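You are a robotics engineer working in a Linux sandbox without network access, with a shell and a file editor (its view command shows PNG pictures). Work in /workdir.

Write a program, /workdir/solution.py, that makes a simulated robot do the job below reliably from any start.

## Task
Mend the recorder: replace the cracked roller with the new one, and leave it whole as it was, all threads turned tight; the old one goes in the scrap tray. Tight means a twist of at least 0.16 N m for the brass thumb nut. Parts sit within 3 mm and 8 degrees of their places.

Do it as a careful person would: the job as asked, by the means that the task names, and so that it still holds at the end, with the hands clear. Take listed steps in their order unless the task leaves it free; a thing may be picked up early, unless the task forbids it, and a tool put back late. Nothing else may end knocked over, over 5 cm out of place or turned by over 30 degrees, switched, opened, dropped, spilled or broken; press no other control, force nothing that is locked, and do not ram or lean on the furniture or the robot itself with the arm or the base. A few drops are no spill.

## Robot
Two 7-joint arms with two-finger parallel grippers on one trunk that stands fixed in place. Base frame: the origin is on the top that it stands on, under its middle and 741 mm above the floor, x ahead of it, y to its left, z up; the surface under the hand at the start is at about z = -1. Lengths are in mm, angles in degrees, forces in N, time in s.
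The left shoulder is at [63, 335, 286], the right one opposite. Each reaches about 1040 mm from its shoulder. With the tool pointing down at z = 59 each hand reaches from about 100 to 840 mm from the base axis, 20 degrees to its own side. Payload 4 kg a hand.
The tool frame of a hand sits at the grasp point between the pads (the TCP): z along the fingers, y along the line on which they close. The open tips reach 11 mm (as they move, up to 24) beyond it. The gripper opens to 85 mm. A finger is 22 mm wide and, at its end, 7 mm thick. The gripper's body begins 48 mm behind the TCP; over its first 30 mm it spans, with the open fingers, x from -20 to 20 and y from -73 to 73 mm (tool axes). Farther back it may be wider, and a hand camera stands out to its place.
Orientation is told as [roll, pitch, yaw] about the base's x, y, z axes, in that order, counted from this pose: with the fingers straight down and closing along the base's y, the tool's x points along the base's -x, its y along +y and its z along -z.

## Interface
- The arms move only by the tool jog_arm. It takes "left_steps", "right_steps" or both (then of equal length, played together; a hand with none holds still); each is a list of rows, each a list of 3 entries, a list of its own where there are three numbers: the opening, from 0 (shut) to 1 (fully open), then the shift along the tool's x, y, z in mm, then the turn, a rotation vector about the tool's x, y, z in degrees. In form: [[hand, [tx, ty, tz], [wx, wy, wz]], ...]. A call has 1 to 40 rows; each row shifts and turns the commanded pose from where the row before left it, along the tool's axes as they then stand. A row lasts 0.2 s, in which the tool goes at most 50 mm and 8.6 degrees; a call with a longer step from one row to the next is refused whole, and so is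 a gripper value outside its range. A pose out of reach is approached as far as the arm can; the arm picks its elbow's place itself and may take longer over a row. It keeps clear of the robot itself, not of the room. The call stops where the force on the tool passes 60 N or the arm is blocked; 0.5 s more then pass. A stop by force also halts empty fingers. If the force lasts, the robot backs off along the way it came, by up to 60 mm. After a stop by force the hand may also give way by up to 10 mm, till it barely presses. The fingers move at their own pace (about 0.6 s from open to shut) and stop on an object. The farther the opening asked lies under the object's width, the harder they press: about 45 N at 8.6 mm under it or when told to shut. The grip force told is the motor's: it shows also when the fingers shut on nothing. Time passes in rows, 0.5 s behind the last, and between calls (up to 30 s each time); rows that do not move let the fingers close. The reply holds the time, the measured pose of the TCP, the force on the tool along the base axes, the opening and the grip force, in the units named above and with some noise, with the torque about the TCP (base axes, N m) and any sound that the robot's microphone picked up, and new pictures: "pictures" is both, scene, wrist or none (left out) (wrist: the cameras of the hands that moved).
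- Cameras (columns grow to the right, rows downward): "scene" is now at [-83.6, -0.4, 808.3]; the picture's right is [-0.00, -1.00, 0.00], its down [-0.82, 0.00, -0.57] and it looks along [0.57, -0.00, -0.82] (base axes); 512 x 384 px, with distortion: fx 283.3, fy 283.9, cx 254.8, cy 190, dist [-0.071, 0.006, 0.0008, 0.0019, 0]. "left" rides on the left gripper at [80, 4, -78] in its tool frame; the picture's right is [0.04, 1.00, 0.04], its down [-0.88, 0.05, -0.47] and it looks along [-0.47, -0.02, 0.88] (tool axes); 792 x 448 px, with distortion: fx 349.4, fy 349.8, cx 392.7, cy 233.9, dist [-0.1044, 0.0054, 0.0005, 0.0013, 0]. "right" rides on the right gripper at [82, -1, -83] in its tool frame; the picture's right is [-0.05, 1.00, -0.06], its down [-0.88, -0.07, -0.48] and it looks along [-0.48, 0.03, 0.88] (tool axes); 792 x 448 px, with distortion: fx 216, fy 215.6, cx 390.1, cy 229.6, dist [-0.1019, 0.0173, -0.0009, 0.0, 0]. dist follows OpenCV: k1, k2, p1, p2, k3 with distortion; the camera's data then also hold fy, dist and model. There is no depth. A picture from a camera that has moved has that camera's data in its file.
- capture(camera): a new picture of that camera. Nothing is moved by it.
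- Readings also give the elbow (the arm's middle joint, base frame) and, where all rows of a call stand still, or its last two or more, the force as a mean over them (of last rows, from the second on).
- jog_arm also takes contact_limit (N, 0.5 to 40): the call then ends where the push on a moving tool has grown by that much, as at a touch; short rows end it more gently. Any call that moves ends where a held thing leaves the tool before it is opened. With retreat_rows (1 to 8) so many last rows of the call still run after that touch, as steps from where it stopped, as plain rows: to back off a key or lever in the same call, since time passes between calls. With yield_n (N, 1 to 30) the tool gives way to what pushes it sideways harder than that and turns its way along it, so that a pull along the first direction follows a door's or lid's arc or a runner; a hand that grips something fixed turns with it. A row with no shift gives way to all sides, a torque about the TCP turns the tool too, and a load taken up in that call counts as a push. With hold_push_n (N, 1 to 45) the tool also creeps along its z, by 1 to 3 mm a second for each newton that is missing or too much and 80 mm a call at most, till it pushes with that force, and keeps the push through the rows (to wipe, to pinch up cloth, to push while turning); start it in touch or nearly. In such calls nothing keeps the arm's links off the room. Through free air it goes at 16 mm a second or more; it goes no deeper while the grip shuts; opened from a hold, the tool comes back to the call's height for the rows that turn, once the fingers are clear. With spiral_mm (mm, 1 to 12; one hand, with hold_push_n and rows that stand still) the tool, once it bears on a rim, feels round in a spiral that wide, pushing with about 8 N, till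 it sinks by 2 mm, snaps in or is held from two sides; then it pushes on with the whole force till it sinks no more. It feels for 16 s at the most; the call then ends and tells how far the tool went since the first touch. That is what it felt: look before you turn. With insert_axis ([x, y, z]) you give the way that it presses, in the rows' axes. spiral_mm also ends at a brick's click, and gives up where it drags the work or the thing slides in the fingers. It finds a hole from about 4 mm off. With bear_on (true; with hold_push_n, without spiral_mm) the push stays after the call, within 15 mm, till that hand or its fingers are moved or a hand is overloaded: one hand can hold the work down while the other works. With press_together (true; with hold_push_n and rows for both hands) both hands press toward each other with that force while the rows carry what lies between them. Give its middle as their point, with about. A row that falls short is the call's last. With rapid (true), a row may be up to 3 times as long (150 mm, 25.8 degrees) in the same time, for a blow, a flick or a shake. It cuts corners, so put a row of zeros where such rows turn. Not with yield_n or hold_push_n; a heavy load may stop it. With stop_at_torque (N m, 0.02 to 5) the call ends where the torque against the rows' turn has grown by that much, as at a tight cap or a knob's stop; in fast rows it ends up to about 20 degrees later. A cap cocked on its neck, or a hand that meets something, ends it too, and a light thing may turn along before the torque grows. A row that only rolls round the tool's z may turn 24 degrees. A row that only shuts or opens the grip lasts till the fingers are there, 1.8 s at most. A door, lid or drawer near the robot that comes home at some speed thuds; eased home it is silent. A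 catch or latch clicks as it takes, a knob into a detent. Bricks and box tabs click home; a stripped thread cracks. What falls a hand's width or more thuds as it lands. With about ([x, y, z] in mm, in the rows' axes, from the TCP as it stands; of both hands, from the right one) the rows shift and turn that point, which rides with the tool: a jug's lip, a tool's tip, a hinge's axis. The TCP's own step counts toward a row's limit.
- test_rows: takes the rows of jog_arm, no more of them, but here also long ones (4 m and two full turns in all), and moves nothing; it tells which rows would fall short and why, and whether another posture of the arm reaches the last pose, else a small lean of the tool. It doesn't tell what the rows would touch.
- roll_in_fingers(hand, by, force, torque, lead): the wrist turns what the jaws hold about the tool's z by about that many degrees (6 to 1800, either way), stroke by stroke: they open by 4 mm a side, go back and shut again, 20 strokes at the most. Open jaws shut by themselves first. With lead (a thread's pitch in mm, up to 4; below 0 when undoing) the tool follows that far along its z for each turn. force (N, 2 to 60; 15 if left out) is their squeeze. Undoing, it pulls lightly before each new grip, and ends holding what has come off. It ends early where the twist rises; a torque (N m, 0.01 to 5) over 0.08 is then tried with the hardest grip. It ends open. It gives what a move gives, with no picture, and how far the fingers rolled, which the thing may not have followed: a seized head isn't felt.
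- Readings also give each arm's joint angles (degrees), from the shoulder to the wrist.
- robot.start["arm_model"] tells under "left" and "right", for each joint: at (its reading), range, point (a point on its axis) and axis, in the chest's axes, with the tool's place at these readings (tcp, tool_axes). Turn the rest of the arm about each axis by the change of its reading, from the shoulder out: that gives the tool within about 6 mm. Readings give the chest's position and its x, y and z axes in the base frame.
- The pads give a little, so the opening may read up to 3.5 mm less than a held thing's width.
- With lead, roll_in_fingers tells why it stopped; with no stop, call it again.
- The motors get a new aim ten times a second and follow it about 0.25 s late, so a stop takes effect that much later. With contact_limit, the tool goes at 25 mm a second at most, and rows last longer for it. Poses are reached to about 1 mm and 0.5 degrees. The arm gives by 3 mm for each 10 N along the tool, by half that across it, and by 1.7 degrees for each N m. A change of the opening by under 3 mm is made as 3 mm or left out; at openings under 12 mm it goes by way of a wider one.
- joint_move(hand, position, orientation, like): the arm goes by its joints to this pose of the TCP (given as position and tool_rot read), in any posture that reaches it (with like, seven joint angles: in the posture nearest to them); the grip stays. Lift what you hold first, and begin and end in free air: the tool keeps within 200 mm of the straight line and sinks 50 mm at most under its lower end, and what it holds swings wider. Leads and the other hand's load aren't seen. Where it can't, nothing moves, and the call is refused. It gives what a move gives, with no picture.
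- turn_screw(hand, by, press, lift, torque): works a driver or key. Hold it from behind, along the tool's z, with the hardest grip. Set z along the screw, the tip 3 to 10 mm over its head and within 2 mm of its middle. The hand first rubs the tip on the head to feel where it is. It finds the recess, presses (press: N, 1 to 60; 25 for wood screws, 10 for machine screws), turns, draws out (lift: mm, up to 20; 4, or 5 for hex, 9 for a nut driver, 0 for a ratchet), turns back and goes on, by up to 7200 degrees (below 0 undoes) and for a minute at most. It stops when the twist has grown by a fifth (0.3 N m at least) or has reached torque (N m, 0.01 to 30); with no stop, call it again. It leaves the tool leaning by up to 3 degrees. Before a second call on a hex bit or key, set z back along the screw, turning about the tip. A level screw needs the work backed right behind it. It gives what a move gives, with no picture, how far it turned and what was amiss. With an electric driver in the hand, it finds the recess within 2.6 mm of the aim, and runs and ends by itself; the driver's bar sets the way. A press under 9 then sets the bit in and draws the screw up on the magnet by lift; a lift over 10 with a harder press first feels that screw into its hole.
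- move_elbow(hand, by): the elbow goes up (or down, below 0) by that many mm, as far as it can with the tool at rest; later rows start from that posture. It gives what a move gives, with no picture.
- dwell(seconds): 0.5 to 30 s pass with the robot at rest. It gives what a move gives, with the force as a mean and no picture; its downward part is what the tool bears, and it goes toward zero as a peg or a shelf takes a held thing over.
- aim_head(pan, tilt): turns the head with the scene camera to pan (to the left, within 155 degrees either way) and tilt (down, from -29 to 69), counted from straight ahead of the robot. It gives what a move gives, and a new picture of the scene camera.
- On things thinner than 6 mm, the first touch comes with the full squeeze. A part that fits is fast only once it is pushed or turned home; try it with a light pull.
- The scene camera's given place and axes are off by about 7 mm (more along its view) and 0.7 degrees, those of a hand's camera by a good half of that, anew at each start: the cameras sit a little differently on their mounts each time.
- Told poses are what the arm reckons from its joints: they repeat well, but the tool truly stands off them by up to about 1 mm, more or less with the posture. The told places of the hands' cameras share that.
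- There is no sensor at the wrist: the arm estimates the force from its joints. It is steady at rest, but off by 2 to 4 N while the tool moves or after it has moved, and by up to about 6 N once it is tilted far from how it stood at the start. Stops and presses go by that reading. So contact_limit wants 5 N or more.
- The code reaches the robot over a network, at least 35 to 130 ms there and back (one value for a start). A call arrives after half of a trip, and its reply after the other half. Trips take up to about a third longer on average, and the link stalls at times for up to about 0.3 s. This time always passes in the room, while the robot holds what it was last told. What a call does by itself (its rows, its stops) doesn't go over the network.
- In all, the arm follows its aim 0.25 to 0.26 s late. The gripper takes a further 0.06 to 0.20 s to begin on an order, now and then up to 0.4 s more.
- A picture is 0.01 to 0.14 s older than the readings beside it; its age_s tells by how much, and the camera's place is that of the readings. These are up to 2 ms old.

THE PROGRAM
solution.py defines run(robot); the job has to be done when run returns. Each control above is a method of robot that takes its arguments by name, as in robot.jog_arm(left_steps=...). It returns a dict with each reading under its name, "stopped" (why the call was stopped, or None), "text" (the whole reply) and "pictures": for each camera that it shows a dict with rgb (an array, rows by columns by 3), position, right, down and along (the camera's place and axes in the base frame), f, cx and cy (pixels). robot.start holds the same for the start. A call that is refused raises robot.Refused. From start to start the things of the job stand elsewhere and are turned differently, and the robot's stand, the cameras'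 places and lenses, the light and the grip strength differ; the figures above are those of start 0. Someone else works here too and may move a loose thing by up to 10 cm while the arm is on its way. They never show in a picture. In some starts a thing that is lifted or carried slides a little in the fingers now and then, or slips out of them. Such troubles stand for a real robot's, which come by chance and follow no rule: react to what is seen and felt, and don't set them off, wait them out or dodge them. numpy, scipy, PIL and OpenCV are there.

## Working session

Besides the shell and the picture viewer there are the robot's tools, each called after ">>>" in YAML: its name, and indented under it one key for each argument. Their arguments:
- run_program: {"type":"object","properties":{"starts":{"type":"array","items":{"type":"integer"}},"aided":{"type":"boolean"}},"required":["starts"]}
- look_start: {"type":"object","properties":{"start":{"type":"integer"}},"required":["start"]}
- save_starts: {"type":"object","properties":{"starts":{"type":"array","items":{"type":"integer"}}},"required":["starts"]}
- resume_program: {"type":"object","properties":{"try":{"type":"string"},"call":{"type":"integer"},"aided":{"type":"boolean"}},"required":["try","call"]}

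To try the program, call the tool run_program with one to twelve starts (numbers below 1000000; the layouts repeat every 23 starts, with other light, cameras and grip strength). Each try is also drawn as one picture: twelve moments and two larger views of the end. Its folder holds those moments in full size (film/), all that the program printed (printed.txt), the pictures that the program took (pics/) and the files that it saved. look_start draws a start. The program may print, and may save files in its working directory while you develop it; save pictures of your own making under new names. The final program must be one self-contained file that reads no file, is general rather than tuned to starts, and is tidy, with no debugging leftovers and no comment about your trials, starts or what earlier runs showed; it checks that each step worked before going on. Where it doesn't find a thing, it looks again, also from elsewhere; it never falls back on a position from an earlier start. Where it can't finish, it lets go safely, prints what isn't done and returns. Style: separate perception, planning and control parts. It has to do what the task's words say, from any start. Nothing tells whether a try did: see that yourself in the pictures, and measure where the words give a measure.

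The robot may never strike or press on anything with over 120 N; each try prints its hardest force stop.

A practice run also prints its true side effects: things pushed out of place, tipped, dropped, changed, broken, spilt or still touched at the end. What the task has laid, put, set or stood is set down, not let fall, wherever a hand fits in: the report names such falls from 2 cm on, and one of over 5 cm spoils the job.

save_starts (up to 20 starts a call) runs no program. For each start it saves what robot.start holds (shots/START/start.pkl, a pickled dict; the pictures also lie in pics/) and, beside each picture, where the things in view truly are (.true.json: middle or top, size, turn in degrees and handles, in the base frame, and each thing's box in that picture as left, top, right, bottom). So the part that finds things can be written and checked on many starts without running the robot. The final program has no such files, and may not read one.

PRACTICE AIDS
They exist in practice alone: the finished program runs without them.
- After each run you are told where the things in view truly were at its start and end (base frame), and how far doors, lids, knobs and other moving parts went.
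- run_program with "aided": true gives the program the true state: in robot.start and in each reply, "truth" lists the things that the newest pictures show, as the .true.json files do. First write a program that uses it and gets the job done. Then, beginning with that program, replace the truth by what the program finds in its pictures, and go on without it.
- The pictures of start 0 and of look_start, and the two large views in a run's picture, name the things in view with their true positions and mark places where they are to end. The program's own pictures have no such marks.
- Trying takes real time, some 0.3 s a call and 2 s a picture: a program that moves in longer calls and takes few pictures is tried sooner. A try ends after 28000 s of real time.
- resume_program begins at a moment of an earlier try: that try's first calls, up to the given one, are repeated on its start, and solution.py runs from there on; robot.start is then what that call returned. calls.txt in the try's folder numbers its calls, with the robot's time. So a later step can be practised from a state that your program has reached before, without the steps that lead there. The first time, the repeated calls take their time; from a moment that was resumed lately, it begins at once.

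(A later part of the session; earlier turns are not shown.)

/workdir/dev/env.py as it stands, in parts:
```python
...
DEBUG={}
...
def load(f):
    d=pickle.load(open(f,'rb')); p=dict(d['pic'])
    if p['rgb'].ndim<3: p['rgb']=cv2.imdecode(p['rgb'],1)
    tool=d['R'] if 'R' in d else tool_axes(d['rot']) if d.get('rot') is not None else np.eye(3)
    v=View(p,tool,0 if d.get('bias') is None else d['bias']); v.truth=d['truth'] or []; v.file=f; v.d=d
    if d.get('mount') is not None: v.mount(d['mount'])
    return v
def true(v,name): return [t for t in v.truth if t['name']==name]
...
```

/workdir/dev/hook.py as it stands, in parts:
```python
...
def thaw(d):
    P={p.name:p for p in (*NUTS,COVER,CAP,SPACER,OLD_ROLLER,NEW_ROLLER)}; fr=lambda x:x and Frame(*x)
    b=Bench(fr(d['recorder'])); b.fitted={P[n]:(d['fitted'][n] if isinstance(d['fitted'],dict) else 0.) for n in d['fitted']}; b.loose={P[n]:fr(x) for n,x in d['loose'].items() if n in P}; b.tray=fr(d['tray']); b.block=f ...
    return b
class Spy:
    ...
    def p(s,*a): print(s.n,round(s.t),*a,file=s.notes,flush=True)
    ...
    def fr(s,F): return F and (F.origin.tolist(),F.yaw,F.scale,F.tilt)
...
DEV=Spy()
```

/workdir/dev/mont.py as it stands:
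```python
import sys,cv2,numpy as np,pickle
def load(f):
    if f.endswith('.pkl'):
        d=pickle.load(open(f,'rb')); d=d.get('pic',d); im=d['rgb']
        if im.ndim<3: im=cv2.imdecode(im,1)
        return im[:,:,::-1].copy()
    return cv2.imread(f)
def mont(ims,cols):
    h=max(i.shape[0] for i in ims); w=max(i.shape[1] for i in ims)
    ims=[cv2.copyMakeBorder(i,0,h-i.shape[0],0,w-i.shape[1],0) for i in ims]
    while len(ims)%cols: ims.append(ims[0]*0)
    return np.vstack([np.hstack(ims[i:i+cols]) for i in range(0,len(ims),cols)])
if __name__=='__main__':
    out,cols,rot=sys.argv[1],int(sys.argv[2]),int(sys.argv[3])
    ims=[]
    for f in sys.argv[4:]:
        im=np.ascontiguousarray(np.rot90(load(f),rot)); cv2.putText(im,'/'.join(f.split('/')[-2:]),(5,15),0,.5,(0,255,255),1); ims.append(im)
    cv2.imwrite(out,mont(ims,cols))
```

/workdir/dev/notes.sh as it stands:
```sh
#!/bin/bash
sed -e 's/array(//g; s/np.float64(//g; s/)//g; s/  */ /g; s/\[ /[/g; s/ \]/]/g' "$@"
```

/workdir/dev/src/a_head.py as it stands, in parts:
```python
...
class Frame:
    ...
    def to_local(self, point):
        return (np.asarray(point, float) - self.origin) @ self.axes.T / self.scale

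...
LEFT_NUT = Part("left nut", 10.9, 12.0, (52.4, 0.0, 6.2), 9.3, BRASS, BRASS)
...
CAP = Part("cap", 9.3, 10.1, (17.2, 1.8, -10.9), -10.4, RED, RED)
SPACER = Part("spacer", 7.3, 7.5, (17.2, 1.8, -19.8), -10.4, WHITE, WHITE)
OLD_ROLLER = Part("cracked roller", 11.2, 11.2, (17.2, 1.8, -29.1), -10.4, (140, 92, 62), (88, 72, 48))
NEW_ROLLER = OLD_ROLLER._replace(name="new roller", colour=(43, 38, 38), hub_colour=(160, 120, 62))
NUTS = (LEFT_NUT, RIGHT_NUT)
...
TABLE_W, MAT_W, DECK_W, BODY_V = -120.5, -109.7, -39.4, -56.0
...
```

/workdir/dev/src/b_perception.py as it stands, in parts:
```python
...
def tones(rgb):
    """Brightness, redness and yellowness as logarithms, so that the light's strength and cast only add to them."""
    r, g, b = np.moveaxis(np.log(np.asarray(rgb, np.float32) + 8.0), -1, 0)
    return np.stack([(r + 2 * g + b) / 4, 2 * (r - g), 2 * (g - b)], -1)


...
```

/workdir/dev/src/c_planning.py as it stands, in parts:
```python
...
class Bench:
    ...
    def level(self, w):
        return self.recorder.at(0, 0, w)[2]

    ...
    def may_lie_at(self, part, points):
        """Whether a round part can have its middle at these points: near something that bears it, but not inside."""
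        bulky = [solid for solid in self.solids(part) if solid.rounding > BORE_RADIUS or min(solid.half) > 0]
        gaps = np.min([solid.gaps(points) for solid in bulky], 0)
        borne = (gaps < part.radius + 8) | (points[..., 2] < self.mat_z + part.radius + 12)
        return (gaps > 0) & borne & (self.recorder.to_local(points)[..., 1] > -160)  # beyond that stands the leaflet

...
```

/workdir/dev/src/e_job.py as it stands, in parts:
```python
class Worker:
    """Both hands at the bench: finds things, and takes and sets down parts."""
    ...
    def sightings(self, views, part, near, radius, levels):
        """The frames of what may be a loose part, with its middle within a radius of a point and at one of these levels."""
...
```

>>> run_program:
  starts: [14,1,4,0]
  aided: true

```text
start 14: the program ran to its end; ended at 636 s after 425 calls; force stops 0; side effects: none; picture: runs/036_start14/film.png
truly, at the start (base frame, mm): new roller middle [527.0, -122.0, 19.0], turned -22.0 degrees; head cover middle [544.0, 76.0, 101.0], turned 109.0 degrees; brass thumb nut middle [561.0, 26.0, 127.0], turned 109.0 degrees; brass thumb nut middle [527.0, 126.0, 127.0], turned 109.0 degrees; reel scrap top [530.0, -237.0, 14.0], turned -32.0 degrees; reel tape recorder middle [489.0, 57.0, 70.0], turned 109.0 degrees; recorder leaflet middle [198.0, 64.0, 122.0], turned 92.0 degrees; recorder project board middle [494.0, 72.0, 11.0], turned 97.0 degrees; scrap tray middle [530.0, -237.0, 20.0], turned -32.0 degrees; tour t-shirt middle [335.0, -437.0, 34.0], its own corners (two of the hem, then the upper outer ends) [[303.0, -380.0, 0.0], [356.0, -425.0, 0.0], [337.0, -543.0, 0.0], [299.0, -466.0, 0.0]], the middle of its top edge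 [315.0, -455.0, 76.0], 17% lying open
truly, at the end (base frame, mm): new roller middle [527.0, -122.0, 19.0], turned -22.0 degrees; roller spacer middle [542.0, 92.0, 101.0], turned 107.0 degrees; head cover middle [493.0, 294.0, 30.0], turned 109.0 degrees; roller cap middle [541.0, 92.0, 110.0], turned 108.0 degrees; brass thumb nut middle [413.0, 294.0, 16.0], turned 10.0 degrees; brass thumb nut middle [428.0, 248.0, 16.0], turned -82.0 degrees; cracked roller middle [541.0, 92.0, 91.0], turned 106.0 degrees; reel scrap top [530.0, -237.0, 14.0], turned -32.0 degrees; tour t-shirt middle [335.0, -437.0, 34.0], its own corners (two of the hem, then the upper outer ends) [[303.0, -380.0, 0.0], [356.0, -425.0, 0.0], [337.0, -543.0, 0.0], [299.0, -466.0, 0.0]], the middle of its top edge [315.0, -455.0, 76.0], 17% lying open; red patch plug middle [369.0, 501.0, 6.0], turned -28.0 degrees; red patch plug middle [334.0, 496.0, 6.0], turned -164.0 degrees; orange patch plug middle [295.0, 492.0, 6.0], turned -3.0 degrees; orange patch plug middle [259.0, 487.0, 6.0], turned -157.0 degrees; red patch lead middle [338.0, 607.0, 2.0]; scrap tray middle [530.0, -237.0, 20.0], turned -32.0 degrees; orange patch lead middle [263.0, 598.0, 2.0]
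The new roller is in, the recorder is whole again and the cracked roller is in the scrap tray.

start 1: the program ran to its end; ended at 782 s after 499 calls; force stops 0; side effects: none; picture: runs/036_start1/film.png
truly, at the start (base frame, mm): new roller middle [624.0, 73.0, 10.0], turned -53.0 degrees; head cover middle [550.0, 172.0, 95.0], turned 86.0 degrees; brass thumb nut middle [546.0, 120.0, 121.0], turned 86.0 degrees; brass thumb nut middle [554.0, 225.0, 121.0], turned 86.0 degrees; reel scrap top [527.0, -148.0, 9.0], turned -150.0 degrees; recorder leaflet middle [221.0, 318.0, 121.0], turned 89.0 degrees; reel tape recorder middle [492.0, 177.0, 64.0], turned 86.0 degrees; recorder project board middle [509.0, 168.0, 6.0], turned 86.0 degrees; scrap tray middle [527.0, -148.0, 16.0], turned -150.0 degrees; tour t-shirt middle [256.0, -301.0, 28.0], its own corners (two of the hem, then the upper outer ends) [[236.0, -239.0, -5.0], [279.0, -293.0, -5.0], [237.0, -406.0, -5.0], [215.0, -322.0, -6.0]], the middle of its top edge [233.0, -315.0, 70.0], 17% lying open
truly, at the end (base frame, mm): new roller middle [624.0, 72.0, 10.0], turned -53.0 degrees; roller spacer middle [554.0, 188.0, 95.0], turned 86.0 degrees; head cover middle [591.0, 393.0, 24.0], turned 85.0 degrees; roller cap middle [554.0, 188.0, 104.0], turned 93.0 degrees; brass thumb nut middle [466.0, 378.0, 11.0], turned 24.0 degrees; brass thumb nut middle [513.0, 376.0, 11.0], turned -114.0 degrees; cracked roller middle [554.0, 188.0, 85.0], turned 85.0 degrees; reel scrap top [527.0, -149.0, 9.0], turned -150.0 degrees; recorder leaflet middle [221.0, 318.0, 121.0], turned 89.0 degrees; red patch plug middle [475.0, 573.0, 0.0], turned -13.0 degrees; red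 patch plug middle [411.0, 614.0, 0.0], turned 167.0 degrees; tour t-shirt middle [256.0, -301.0, 28.0], its own corners (two of the hem, then the upper outer ends) [[236.0, -239.0, -5.0], [279.0, -293.0, -5.0], [237.0, -406.0, -5.0], [215.0, -322.0, -6.0]], the middle of its top edge [233.0, -315.0, 70.0], 17% lying open; orange patch plug middle [394.0, 617.0, 0.0], turned 7.0 degrees; orange patch plug middle [316.0, 592.0, 0.0], turned -175.0 degrees; reel tape recorder middle [493.0, 176.0, 64.0], turned 85.0 degrees
The new roller is in, the recorder is whole again and the cracked roller is in the scrap tray.

start 4: the program ran to its end; ended at 727 s after 439 calls; force stops 0; side effects: none; picture: runs/036_start4/film.png
truly, at the start (base frame, mm): new roller middle [567.0, -285.0, 17.0], turned -56.0 degrees; head cover middle [564.0, -94.0, 105.0], turned 86.0 degrees; brass thumb nut middle [560.0, -148.0, 131.0], turned 86.0 degrees; brass thumb nut middle [568.0, -40.0, 131.0], turned 86.0 degrees; reel scrap top [419.0, -359.0, 15.0], turned 3.0 degrees; scrap tray middle [419.0, -359.0, 22.0], turned 3.0 degrees; tour t-shirt middle [290.0, -587.0, 35.0], its own corners (two of the hem, then the upper outer ends) [[267.0, -526.0, 1.0], [313.0, -578.0, 1.0], [276.0, -692.0, 1.0], [250.0, -610.0, 1.0]], the middle of its top edge [268.0, -602.0, 76.0], 17% lying open; reel tape recorder middle [503.0, -90.0, 73.0], turned 86.0 degrees; recorder leaflet middle [228.0, -65.0, 129.0], turned 81.0 degrees; recorder project board middle [524.0, -108.0, 12.0], turned 88.0 degrees
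truly, at the end (base frame, mm): new roller middle [567.0, -286.0, 17.0], turned -56.0 degrees; roller spacer middle [565.0, -76.0, 105.0], turned 87.0 degrees; head cover middle [602.0, 131.0, 32.0], turned 86.0 degrees; roller cap middle [591.0, -102.0, 89.0], turned 16.0 degrees; brass thumb nut middle [494.0, -298.0, 18.0], turned -144.0 degrees; brass thumb nut middle [525.0, 117.0, 18.0], turned 180.0 degrees; cracked roller middle [565.0, -76.0, 95.0], turned 86.0 degrees; reel scrap top [420.0, -359.0, 15.0], turned 3.0 degrees; scrap tray middle [420.0, -359.0, 22.0], turned 3.0 degrees; red patch lead middle [430.0, 453.0, 2.0]; orange patch lead middle [375.0, 447.0, 2.0]; red patch plug middle [455.0, 353.0, 7.0], turned 6.0 degrees; red patch plug middle [429.0, 335.0, 7.0], turned -4.0 degrees; orange patch plug middle [390.0, 336.0, 7.0], turned -10.0 degrees; tour t-shirt middle [290.0, -587.0, 35.0], its own corners (two of the hem, then the upper outer ends) [[267.0, -526.0, 1.0], [313.0, -578.0, 1.0], [276.0, -692.0, 1.0], [250.0, -610.0, 1.0]], the middle of its top edge [268.0, -602.0, 76.0], 17% lying open; orange patch plug middle [354.0, 337.0, 7.0], turned -169.0 degrees
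The new roller is in, the recorder is whole again and the cracked roller is in the scrap tray.

start 0: the program ran to its end; ended at 657 s after 426 calls; force stops 0; side effects: none; picture: runs/036_start0/film.png
truly, at the start (base frame, mm): new roller middle [497.0, -197.0, 16.0], turned -45.0 degrees; head cover middle [579.0, -16.0, 100.0], turned 97.0 degrees; brass thumb nut middle [586.0, -68.0, 126.0], turned 97.0 degrees; brass thumb nut middle [573.0, 36.0, 126.0], turned 97.0 degrees; reel scrap top [483.0, -296.0, 14.0], turned 156.0 degrees; recorder leaflet middle [209.0, -10.0, 124.0], turned 92.0 degrees; reel tape recorder middle [522.0, -23.0, 70.0], turned 97.0 degrees; scrap tray middle [483.0, -296.0, 21.0], turned 156.0 degrees; tour t-shirt middle [275.0, -465.0, 34.0], its own corners (two of the hem, then the upper outer ends) [[255.0, -403.0, 0.0], [298.0, -457.0, 0.0], [255.0, -569.0, 0.0], [234.0, -485.0, 0.0]], the middle of its top edge [251.0, -478.0, 75.0], 17% lying open; recorder project board middle [535.0, 1.0, 11.0], turned 85.0 degrees
truly, at the end (base frame, mm): new roller middle [496.0, -196.0, 16.0], turned -45.0 degrees; roller spacer middle [579.0, 0.0, 100.0], turned 96.0 degrees; head cover middle [574.0, 204.0, 30.0], turned 97.0 degrees; roller cap middle [579.0, 0.0, 109.0], turned 106.0 degrees; brass thumb nut middle [454.0, 170.0, 16.0], turned 54.0 degrees; brass thumb nut middle [501.0, 176.0, 16.0], turned 145.0 degrees; cracked roller middle [579.0, 0.0, 91.0], turned 97.0 degrees; reel scrap top [481.0, -295.0, 14.0], turned 156.0 degrees; orange patch plug middle [426.0, 452.0, 6.0], turned -14.0 degrees; red patch plug middle [465.0, 448.0, 6.0], turned -176.0 degrees; orange patch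 plug middle [390.0, 455.0, 6.0], turned -172.0 degrees; tour t-shirt middle [275.0, -465.0, 34.0], its own corners (two of the hem, then the upper outer ends) [[255.0, -403.0, 0.0], [298.0, -457.0, 0.0], [255.0, -569.0, 0.0], [234.0, -485.0, 0.0]], the middle of its top edge [251.0, -478.0, 75.0], 17% lying open; red patch plug middle [501.0, 445.0, 6.0], turned -37.0 degrees; orange patch lead middle [417.0, 563.0, 2.0]; red patch lead middle [492.0, 556.0, 2.0]; scrap tray middle [481.0, -295.0, 21.0], turned 156.0 degrees
The new roller is in, the recorder is whole again and the cracked roller is in the scrap tray.
```

```bash
cd /workdir; for s in 14 1 4 0; do echo S$s; dev/notes.sh runs/036_start$s/notes.txt | grep " X \|heard\|SETB" | cut -c1-150; done; dev/notes.sh runs/036_start1/notes.txt | grep " r [01] " | awk 'NR%4==0' | cut -c1-100
```

```text
S14
101 129 X twist 48.9 0.15
134 161 X twist 48.7 0.17
325 539 X push cracked roller 49.0 [(34, -0.1, (36, -0.2, (40, -0.4, (40, -1.4, (39, -3.3]
353 567 X push cap 49.1 [(39, -0.1, (42, -0.1, (46, -0.1, (48, -0.2, (51, -0.2]
372 588 X pulled [0.3 -0.1 -17.6] 
388 600 X rocked 2 [-0.4 0.9 -21.2] 
404 612 X rocked 1 [-0.5 2.8 -21.9] 
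420 625 X rocked 0 [0.7 1.3 -20.1] 
S1
99 130 X twist 94.9 0.89
134 164 X twist 94.4 0.61
399 688 X push cracked roller 94.7 [(40, -0.1, (43, -0.1, (46, -0.1, (49, -0.1, (52, -0.1]
428 717 X push cap 94.8 [(39, 0.0, (42, 0.0, (44, 0.0, (47, 0.0, (51, 0.0]
446 736 X pulled [-1.1 2.8 -18.9] 
462 748 X rocked 2 [-3.8 2.2 -18.] 
478 760 X rocked 1 [-2.1 1.2 -15.6] 
494 772 X rocked 0 [-2.1 4.2 -15.] 
S4
103 139 X twist 54.6 0.72
139 178 X twist 54.0 0.72
347 630 X push cracked roller 54.7 [(39, 0.0, (41, 0.0, (43, 0.0, (46, 0.0, (2, -0.1]
348 632 ! fric heard: pop
364 650 ! fric heard: snap
376 660 X push cap 55.0 [(34, -1.6, (37, -1.6, (39, -1.7, (42, -1.8, (44, -1.9]
399 686 X pulled [1.3 -0.6 -16.] 
415 700 X rocked 2 [2.4 -1.5 -16.9] 
431 713 X rocked 1 [2.4 -2.4 -16.2] 
434 716 ! rock heard: pop
434 716 X rocked 0 [3.7 -5.5 -4.4] heard: pop
S0
96 130 X twist 44.8 0.3
131 166 X twist 44.9 0.34
323 554 X push cracked roller 44.3 [(42, -0.3, (44, -0.4, (45, -0.4, (48, -0.5, (49, -1.6]
358 591 X push cap 44.6 [(-14, 0.3, (-11, 0.3, (-8, 0.3, (-5, 0.3, (-3, 0.3]
373 608 X pulled [0.2 -0.8 -14.1] 
389 621 X rocked 2 [0.5 -0.7 -14.7] 
405 634 X rocked 1 [1.2 -1.8 -16.1] 
421 647 X rocked 0 [-1.2 1. -12.4] 
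466 752 r 1 1 [-1.4 2.1 -17.4] [0.31 0.45 0.12] 124.6
470 754 r 1 -1 [-2.9 0.1 -17.7] [0.32 -0.38 -0.08] 124.8
474 758 r 1 -1 [-3.3 1. -15.] [0.25 -0.42 -0.16] 124.8
478 760 r 1 1 [-2.1 1.2 -15.6] [0.05 0.45 -0.09] 124.9
482 764 r 0 1 [-1.9 1.2 -16.9] [-0.14 0. 0.02] 125.3
486 766 r 0 -1 [-2.6 1. -15.7] [0.31 0.25 -0.06] 124.8
490 770 r 0 -1 [-2.6 -0.3 -15.8] [0.79 0.38 0.05] 125.1
494 772 r 0 1 [-2.1 4.2 -15.] [0.22 0.26 0.05] 125.4
```

```bash
cd /workdir && dev/notes.sh runs/036_start14/notes.txt | grep torques; dev/notes.sh runs/036_start0/notes.txt | grep torques; f(){ sed -n "$2p" runs/036_start$1/trace.txt | sed 's/ q .*ez [0-9]*//' | cut -c1-230; }; f 4 345,348; f 0 333,336; f 0 350,354;  f 14 331,334; f 14 351,353
```

```text
86 117 torques [0.25 0.15 0.21 0.28 0.14 0.01 0.1 -0.02 0.02 0.01 -0.2 -0.03 0.03 0.21]
101 129 torques [-0.12 -0.06 -0.07 -0.07 -0.09 0.02 0.06 -0.06 -0.18 -0.06 -0.03 -0.01 -0.18 -0.08]
119 149 torques [0.4 0.28 0.24 0.24 0.16 0.13 0.1 0.18 -0.06 -0.07 -0.06 -0.18 -0.16 0.]
134 161 torques [-0.05 -0.1 -0.14 -0.2 0.01 -0.02 0.01 -0.17 -0.04 -0.12 -0.15 -0.04 -0.05 -0.07]
81 118 torques [0.38 0.51 0.32 0.37 0.42 0.38 0.16 0.27 0.27 0.21 0.31 0.09 0.19 -0.07]
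96 130 torques [-0.16 -0.04 -0.06 -0.01 0.08 0.06 -0.04 -0.1 0.03 -0.02 -0.04 -0.05 0.04 -0.04]
116 154 torques [0.15 0.46 0.43 0.44 0.4 0.44 0.47 0.25 0.45 0.47 0.26 0.12 0.11 0.26]
131 166 torques [0.01 0.04 -0.06 -0.1 -0.04 -0.02 0. 0.09 0.02 0.1 -0.1 0.06 0.02 0.]
345 627.8 fric l [566.4, -77.3, 116.8] [1.8, 0.8, -154.3] F [0.4, 1.3, 43.5] T -0.23 w 23.1 54.5 
346 628.6 fric l [566.5, -77.3, 116.8] [1.8, 0.8, -154.3] F [-0.4, 2.2, 46.4] T -0.23 w 23.1 54.6 
347 629.9 fric l [566.2, -77.3, 116.7] [1.9, 0.8, -154.3] F [0.1, 0.8, 2.5] T -0.27 w 23.1 54.7 ['stops so far: 1', 'stopped in row 1 (left hand): the arm was blocked']
348 631.5 fric l [566.2, -77.0, 156.7] [2.0, 0.9, -154.3] F [1.4, -1.2, 0.7] T -0.24 w 23.1 54.9 ['heard: pop', 'stops so far: 1']
333 568.7 fric>feel_to l [580.8, 0.8, 136.7] [-0.1, 0.2, -143.1] F [-1.0, 1.0, 2.5] T 0.11 w 28.3 0.2 ['stopped in row 4 (left hand): TOUCH']
334 569.7 fric>settle>move l [580.9, 0.5, 136.3] [0.0, 0.2, -143.1] F [-2.5, 2.1, 9.1] T 0.12 w 28.8 1.4 
335 570.7 fric>settle>move l [581.0, 0.4, 135.0] [0.0, 0.3, -143.1] F [-2.4, 2.5, 13.7] T 0.15 w 28.8 2.7 
336 571.7 fric>settle>move l [580.3, 1.9, 134.5] [0.1, -0.2, -143.0] F [-2.9, 4.4, 19.2] T 0.15 w 29.1 3.9 
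350 583.8 fric l [580.1, 3.2, 135.3] [1.5, 0.2, -143.0] F [-6.0, 7.7, 51.7] T -0.01 w 18.8 44.7 
351 584.6 fric l [580.1, 3.2, 135.3] [1.6, 0.1, -143.0] F [-6.4, 7.1, 54.4] T -0.01 w 18.8 44.7 
352 585.4 fric l [580.1, 3.2, 135.3] [1.8, 0.2, -143.0] F [-5.6, 7.1, 56.8] T -0.01 w 18.8 44.7 
353 586.7 fric l [580.1, 3.2, 135.4] [1.7, 0.2, -143.1] F [0.5, 0.4, 2.6] T 0.01 w 18.8 44.3 ['stops so far: 1', 'stopped in row 1 (left hand): the arm was blocked']
354 587.5 fric l [580.1, 3.1, 135.4] [1.5, 0.2, -143.1] F [-3.1, 2.9, 6.9] T -0.01 w 18.8 44.3 ['stops so far: 1']
331 546.5 fric>travel>move l [540.4, 93.7, 181.7] [0.0, 0.0, -131.4] F [-1.5, 0.3, 2.2] T -0.17 w 28.3 0.0 
332 547.5 fric>travel>move l [540.7, 93.3, 176.8] [0.0, 0.0, -130.9] F [-1.4, 0.8, 2.5] T 0.0 w 28.3 0.0 
333 548.4 fric>settle>move l [540.9, 93.4, 166.3] [0.0, 0.0, -131.4] F [-1.2, 0.1, 3.0] T -0.1 w 28.3 0.0 
334 551.4 fric>feel_to l [540.4, 93.6, 131.8] [-0.1, 0.0, -131.4] F [-1.4, 2.3, 1.3] T -0.07 w 28.3 0.1 
351 565.5 fric l [540.9, 93.8, 132.2] [1.5, 0.6, -131.5] F [-4.3, 4.6, 48.1] T -0.12 w 18.9 49.1 
352 566.3 fric l [540.7, 93.8, 132.1] [1.7, 0.6, -131.5] F [-3.7, 3.1, 50.3] T -0.06 w 18.9 48.8 
353 567.0 fric l [540.6, 93.9, 132.1] [1.9, 0.7, -131.5] F [-3.1, 3.1, 52.8] T -0.07 w 18.9 49.1 
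```

```bash
cd /workdir && cat > tmp/y1.py <<'E'
# features of all candidates in search pairs -> tmp/feat_TAG.pkl
exec(open('/workdir/dev/env.py').read())
from multiprocessing import Pool
PARTS=[LEFT_NUT,CAP,SPACER,OLD_ROLLER,NEW_ROLLER]
def pairs(pat,key):
    out=[]
    for d in sorted(glob.glob(pat)):
        ns=[int(l.split()[0]) for l in open(d+'/trace.txt') if key in l and ' capture ' in l]; i=0
        while i+1<len(ns):
            if ns[i+1]-ns[i]<=3: out.append([glob.glob(f'{d}/v{k:04d}_*')[0] for k in ns[i:i+2]]); i+=2
            else: i+=1
    return out
def work(j):
    fs,part=j; vs=[load(f) for f in fs]; w=Worker.__new__(Worker); w.bench=b=thaw(vs[0].d['state'])
    c=np.mean([v.position+v.axes[2]*(b.mat_z-v.position[2])/v.axes[2,2] for v in vs],0); DEV.truth=vs[1].truth+vs[0].truth
    list(w.sightings(vs,part,c,160,np.arange(b.level(TABLE_W),b.level(15),6)+part.height/2)); out=[]
    for i,x in enumerate(DEBUG['tried']):
        t=DEV.true(part,x[2].origin); ok=bool(t and np.linalg.norm(t['centre']-x[2].origin)<9)
        out.append(dict(fs=fs,part=part.name,i=i,score=x[0],place=DEV.fr(x[2]),f=x[3],ok=ok,acc=x[4],poss=bool(b.may_lie_at(part,x[2].origin)),local=b.recorder.to_local(x[2].origin)))
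    return out
if __name__=='__main__':
    P=[p for pat in sys.argv[2:] for p in pairs(pat,'view_twice>survey')[-10:]]; print(len(P),flush=True)
    with Pool(2) as p: R=sum(p.map(work,[(a,b) for a in P for b in PARTS],1),[])
    pickle.dump(R,open(f'tmp/feat_{sys.argv[1]}.pkl','wb')); print(len(R))
E
export OMP_NUM_THREADS=1 OPENBLAS_NUM_THREADS=1; time timeout 570 python tmp/y1.py a runs/035_start7 runs/035_start16 runs/035_start0
```

```text
30
1138
real	7m19.778s
user	14m8.885s
sys	0m3.113s
```

```bash
cd /workdir && cat > tmp/y2.py <<'E'
exec(open('/workdir/dev/env.py').read())
from collections import Counter
R=sum([pickle.load(open(f,'rb')) for f in glob.glob('tmp/feat_*.pkl')],[])
P={p.name:p for p in (*NUTS,CAP,SPACER,OLD_ROLLER,NEW_ROLLER)}
def ev(part,f):
    db,dt,hb,hd,mis,out,bore,fac=f; fac=abs(fac); usual=tones(part.hub_colour)-tones(part.colour)
    hub=hb>0.6*usual[0]-.4 and hd<.9+np.linalg.norm(usual)
    if not(abs(db)<1 and dt<.7 and (hub or fac<.5) and mis<.3 and out>.65): return 0
    if fac<.6: return 1+(mis<.18 and out>.9)
    return 1+(part is CAP or abs(bore)>.25)
for r in R:
    e=[ev(P[r['part']],f) for f in r['f']]; r['new']=min(e)>0 and max(e)>1 and r['poss']
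for k in ('acc','new'): print(k,sorted(Counter((r['part'][:5],r['ok']) for r in R if r[k] and r['poss']).items()))
print('all',sorted(Counter((r['part'][:5],r['ok']) for r in R if r['ok'] and r['poss']).items()))
for r in R:
    if r['new']!=(r['ok'] and r['poss']): print(r['fs'][0][14:23],r['part'][:5],r['ok'],r['i'],round(r['score'],2),r['local'].round(),round(r['place'][3]),*r['f'])
E
python tmp/y2.py | dev/notes.sh | cut -c1-260 | head -50
```

```text
acc [(('cap', False, 13, (('crack', False, 13, (('crack', True, 9, (('left ', False, 29, (('left ', True, 29, (('new r', False, 7, (('new r', True, 7, (('space', False, 37, (('space', True, 8]
new [(('cap', False, 24, (('cap', True, 24, (('crack', False, 35, (('crack', True, 10, (('left ', False, 47, (('left ', True, 29, (('new r', False, 16, (('new r', True, 7, (('space', False, 67, (('space', True, 8]
all [(('cap', True, 24, (('crack', True, 12, (('left ', True, 33, (('new r', True, 7, (('space', True, 8]
7/v0372_l left False 1 1.14 [-195. -130. -113.] 52 [-0.84 0.66 -0.27 5.23 0.05 1. 0.33 0.34] [0.43 0.69 -0.29 2.21 0.05 1. -0.56 0.11]
7/v0372_l left False 3 0.97 [-219. -128. -116.] 61 [-0.37 0.16 -0.01 2.83 0.07 1. -0.06 0.22] [0.39 0.28 -0.36 1.46 0.04 1. 0.37 0.]
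7/v0372_l left False 4 0.93 [-212. -155. -92.] 89 [0.32 0.2 -0.11 3.61 0.03 1. 0.27 0.28] [0.35 0.22 0.13 3.09 0.04 1. 0.11 0.38]
7/v0372_l left False 6 0.89 [-207. -132. -109.] 123 [-0.8 0.15 -0.24 4.16 0.07 1. 0.19 -0.23] [0.5 0.23 -0.33 0.93 0.05 1. 0.23 0.02]
7/v0372_l space False 4 0.63 [-44. -13. -33.] 68 [0.77 0.15 -0.8 0.8 0.07 1. -0.7 0.] [0.5 0.03 0.01 0.05 0.09 1. -0.6 0.33]
7/v0372_l space False 5 0.6 [-144. 72. -106.] 99 [-0.59 0.07 0.24 0.24 0.06 0.89 -0.31 -0.63] [-0.49 0.16 0.03 0.47 0.03 0.83 0.06 -0.52]
7/v0384_l left False 6 0.63 [-143. -126. -6.] 104 [-0.38 0.66 -0.02 0.19 0.03 1. 0.06 0.09] [0.14 0.23 -0.09 1.91 0.12 1. 0.12 0.23]
7/v0384_l crack True 0 1.37 [-39. -31. -34.] 0 [0.49 0.03 -0.6 0.62 0.07 1. 0.8 0.99] [0.3 0.06 -0.31 0.28 0.14 1. -0.62 0.94]
7/v0391_r left False 1 1.25 [-204. -133. -97.] 76 [-0.75 0.01 -1.02 2.13 0.19 1. 0.2 0.27] [-0.66 0.02 -0.13 0.34 0.14 1. -0.92 0.34]
7/v0396_r left False 3 0.79 [-257. -107. -94.] 68 [-0.2 0.07 0.16 0.59 0.09 1. -0.44 0.62] [-0.57 0.06 -0.06 0.58 0.11 1. -1.03 0.38]
7/v0396_r space False 2 0.61 [-139. 34. -28.] 40 [0.02 0.01 0.22 0.35 0.13 1. -0.58 0.32] [-0.43 0.26 0.19 0.33 0.06 0.83 0.04 0.62]
7/v0396_r space False 4 0.58 [-352. 61. -111.] 110 [-0.09 0.43 0.05 0.22 0.07 0.83 -0.81 0.] [0.15 0.51 0.02 0.39 0.07 1. -0.85 0.23]
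7/v0396_r space False 6 0.55 [-186. 83. -117.] 70 [-0.35 0.46 -0.25 0.5 0.04 1. 0.06 0.06] [-0.25 0.44 0.05 0.33 0.04 1. -0.1 -0.03]
7/v0396_r new r False 3 0.82 [-411. -122. -116.] 73 [-0.43 0.11 -0.22 0.93 0.11 1. 0.13 0.23] [0.44 0.21 -0.14 1.11 0.07 1. 0.07 0.03]
7/v0403_l space False 3 0.52 [-272. 72. -114.] 89 [-0.37 0.63 -0.16 0.21 0.02 1. -0.04 0.] [-0.34 0.68 -0.44 0.48 0.02 1. 0.01 0.13]
7/v0403_l crack True 0 1.67 [-39. -30. -33.] 0 [-0.24 0.06 0.01 0.3 0.09 1. -1.47 0.76] [0.01 0.03 -0.39 0.42 0.47 1. 0.32 0.76]
7/v0408_l space False 2 0.61 [-85. 20. -31.] 113 [-0.74 0.3 0.28 0.79 0.12 1. 0.53 0.09] [0.52 0.33 0.81 0.94 0.13 1. -0.2 0.33]
7/v0408_l space False 3 0.61 [-85. 9. -31.] 110 [-0.79 0.34 0.67 0.89 0.17 1. -0.07 0.12] [0.92 0.43 0.42 0.68 0.19 1. -0.15 0.36]
7/v0408_l space False 4 0.56 [-25. -49. -17.] 0 [-0.86 0.15 0.18 0.19 0.12 1. 0.52 0.79] [-0.54 0.15 0.02 0.07 0.19 0.72 0.26 0.67]
7/v0413_l space False 3 0.78 [47. 8. -29.] 101 [-0.73 0.09 -0.24 0.25 0.08 1. 0.3 -0.51] [-0.87 0.1 -0.16 0.39 0.06 1. 0.28 -0.28]
7/v0413_l space False 4 0.74 [218. 4. -66.] 38 [0.58 0.14 0.78 0.78 0.17 1. -0.29 0.35] [0.86 0.14 0.36 0.42 0.15 1. 0.12 0.41]
7/v0413_l space False 6 0.7 [195. 6. -69.] 38 [0.54 0.15 0.93 0.93 0.17 1. -0.26 0.35] [0.41 0.13 1.07 1.09 0.17 1. -0.37 0.42]
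7/v0413_l space False 7 0.65 [237. 3. -65.] 38 [0.25 0.14 0.97 0.98 0.2 1. -0.47 0.36] [0.33 0.15 0.76 0.78 0.16 1. -0.15 0.42]
7/v0413_l crack False 6 0.72 [201. -54. -96.] 0 [0.51 0.69 0.06 0.45 0.1 1. -1.18 0.93] [0.86 0.53 0.17 0.55 0.2 1. -1.41 0.97]
7/v0420_r left False 2 1.09 [-248. -110. -110.] 84 [0.98 0.1 -0.15 2.14 0.09 1. 0.67 -0.2] [-0.4 0.03 0.37 2.26 0.16 1. -0.92 0.02]
7/v0420_r space False 1 0.59 [-352. 59. -114.] 81 [-0.55 0.38 -0.2 0.64 0.08 1. -0.02 -0.07] [-0.55 0.42 0.12 0.45 0.06 1. -0.59 0.22]
7/v0420_r space False 5 0.52 [-330. -149. -121.] 78 [-0.57 0.53 -0.17 0.2 0.08 0.94 -0.06 0.03] [-0.95 0.47 -0.16 1.03 0.03 1. 0.2 0.28]
7/v0420_r space False 7 0.51 [-354. 37. -102.] 70 [-0.85 0.49 -0.15 0.53 0.1 1. 0. 0.12] [-0.19 0.61 -0.07 0.66 0.06 0.83 -0.03 0.41]
7/v0427_l cap False 5 0.61 [411. -94. -99.] 82 [0.04 0.01 -0.24 0.45 0.08 1. 0.4 -0.47] [0.04 0.02 -0.54 1.16 0.1 0.94 0.72 -0.27]
7/v0427_l space False 5 0.71 [135. 37. -36.] 32 [-0.41 0.32 0.19 0.49 0.09 1. 0.21 0.81] [-0.17 0.17 0.34 0.66 0.07 1. -0.23 0.56]
7/v0427_l crack False 4 0.9 [399. -95. -117.] 60 [0.82 0.27 -0.86 1.55 0.15 1. 0.22 0.21] [0.89 0.29 -0.39 1.62 0.19 1. -0.11 0.22]
7/v0427_l new r False 5 0.85 [398. -103. -110.] 56 [0.04 0.12 -0.27 1.33 0.12 1. -0.01 0.29] [-0.44 0.02 -0.09 1.19 0.15 0.94 0.32 0.3]
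7/v0432_l left False 1 0.51 [292. 124. -120.] 75 [-0.46 0.38 -0.4 1.48 0.11 1. 0.41 0.24] [0.17 0.35 -0.91 1.21 0.1 1. 0.23 0.01]
7/v0432_l left False 3 0.46 [323. -103. -111.] 59 [0.02 0.68 0. 0.85 0.11 0.94 0.15 0.48] [0.96 0.57 -0.3 1.11 0.12 1. 0.17 0.24]
7/v0432_l left False 4 0.45 [319. -146. -127.] 84 [-0.6 0.36 -0. 1.36 0.09 1. -0.05 0.01] [-0.16 0.38 -0.13 1.15 0.08 1. 0.04 -0.22]
7/v0432_l left False 5 0.44 [303. 39. -120.] 99 [-0.63 0.41 0.24 0.83 0.07 1. -0.08 -0.08] [0.57 0.4 -0.19 1. 0.09 1. 0.01 0.18]
7/v0432_l left False 6 0.44 [303. 90. -113.] 59 [0.19 0.65 0.07 0.79 0.13 1. 0.04 0.48] [0.74 0.59 -0.39 1.26 0.15 1. 0.21 0.24]
7/v0432_l cap False 0 0.97 [419. -94. -103.] 85 [0.17 0.04 0.14 0.53 0.1 1. -0.01 0.49] [0.18 0.01 0.15 0.71 0.07 0.89 -0.06 0.39]
7/v0432_l cap False 1 0.79 [427. -107. -118.] 48 [-0.1 0.03 0.11 0.79 0.05 1. 0.01 0.46] [-0.14 0.01 -0.04 0.09 0.08 0.94 0.18 0.67]
7/v0432_l cap False 2 0.78 [435. -90. -115.] 89 [0.28 0.66 -0.25 1.63 0.09 1. -0.23 -0.21] [0.28 0.69 -0.46 1.18 0.09 0.94 0.18 0.02]
7/v0432_l cap False 3 0.67 [422. -97. -110.] 75 [0.04 0.04 0.1 0.46 0.1 1. 0.04 0.65] [0.18 0.03 0.06 0.65 0.09 0.94 0.05 0.56]
7/v0432_l cap False 4 0.65 [419. -94. -103.] 0 [0.08 0.02 -0.28 0.3 0.11 1. -0.02 0.88] [0.11 0.04 -0.09 0.21 0.15 1. 0.01 0.95]
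7/v0432_l cap False 5 0.63 [538. -54. -122.] 64 [0.28 0.49 -0.28 3.1 0.12 1. 0.02 0.02] [0.23 0.51 0.05 2.91 0.12 1. 0.04 0.14]
7/v0432_l cap False 6 0.61 [441. -85. -111.] 62 [0.02 0.57 -0.04 1.16 0.13 0.94 0.66 0.] [0.04 0.69 -0.43 1.19 0.18 0.83 0.77 0.18]
7/v0432_l cap False 7 0.61 [419. -93. -103.] 87 [0.18 0.04 0.13 0.52 0.1 1. -0. 0.46] [0.08 0.01 0.16 0.75 0.07 0.89 -0.08 0.36]
7/v0432_l space False 3 0.77 [400. -153. -119.] 117 [-0.53 0.13 -0.52 0.86 0.04 1. 0.19 0.09] [-0.48 0.14 -0.14 0.55 0.03 1. 0.04 0.]
7/v0432_l space False 4 0.75 [414. -148. -113.] 111 [-0.63 0.22 -0.43 0.62 0.04 1. -0.23 0.18] [-0.4 0.17 -0.31 0.51 0.04 1. -0.5 0.11]
```

```bash
cd /workdir && cat tmp/w4.py | head -30; ls runs/031*/drop*.pkl | wc -l; python - <<'E'
import pickle,glob
d=pickle.load(open(sorted(glob.glob('runs/035_start16/v0436*'))[0],'rb'))
print([t for t in d['truth'] if t['name']=='new roller'])
for f in sorted(glob.glob('runs/031*/drop*.pkl')):
    d=pickle.load(open(f,'rb')); print({k:v for k,v in d.items() if k in('part','n0','n1')}.values(),end=' ')
E
```

```text
exec(open('/workdir/dev/env.py').read())
import re
P={p.name:p for p in (*NUTS,CAP,SPACER,OLD_ROLLER,NEW_ROLLER,COVER)}
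def pairs(pat,kinds='search'):
    jobs=[]
    for d in sorted(glob.glob(pat)):
        fs=sorted(glob.glob(d+'/v*.pkl'))
        for l in open(d+'/notes.txt'):
            m=re.match(r'(\d+) \d+ ('+kinds+') ('+'|'.join(P)+')',l)
            if m:
                i=[k for k,f in enumerate(fs) if int(f.split('/v')[1][:4])==int(m[1])][0]; jobs.append((fs[i-1:i+1],m[3],m[2]))
    return jobs
if __name__=='__main__':
  ims=[]
  for fs,n,_ in pairs('runs/032*'):
    vs=[load(f) for f in fs]; part=P[n]; DEV.truth=vs[1].truth; t=DEV.true(part,vs[1].position); c=np.array(t['centre'])
    if level_distance(c,(vs[0].position+vs[1].position)/2)>190: continue
    g=Grid(Frame(c,90,1.02),25,25,part.radius/3); sc=np.min([blobs(v,part,g) for v in vs],0)[5:-5,5:-5].max()
    pl=measure_part(vs,part,Frame(c,0,1.02)); print(fs[0],round(sc,2),pl and pl.origin-c,*DEBUG['parts'])
    ims+=[crop(v,c,40,.5) for v in vs]
  cv2.imwrite('tmp/m.png',mont(ims,8))
2
[{'name': 'new roller', 'centre': [509.0, -75.0, 95.0], 'size': [24.0, 24.0, 12.0], 'yaw': -159.0, 'tilt': 36, 'foot_top_z': [81.0, 108.0]}]
dict_values(['spacer', 310, 318]) dict_values(['cap', 332, 340]) 
```

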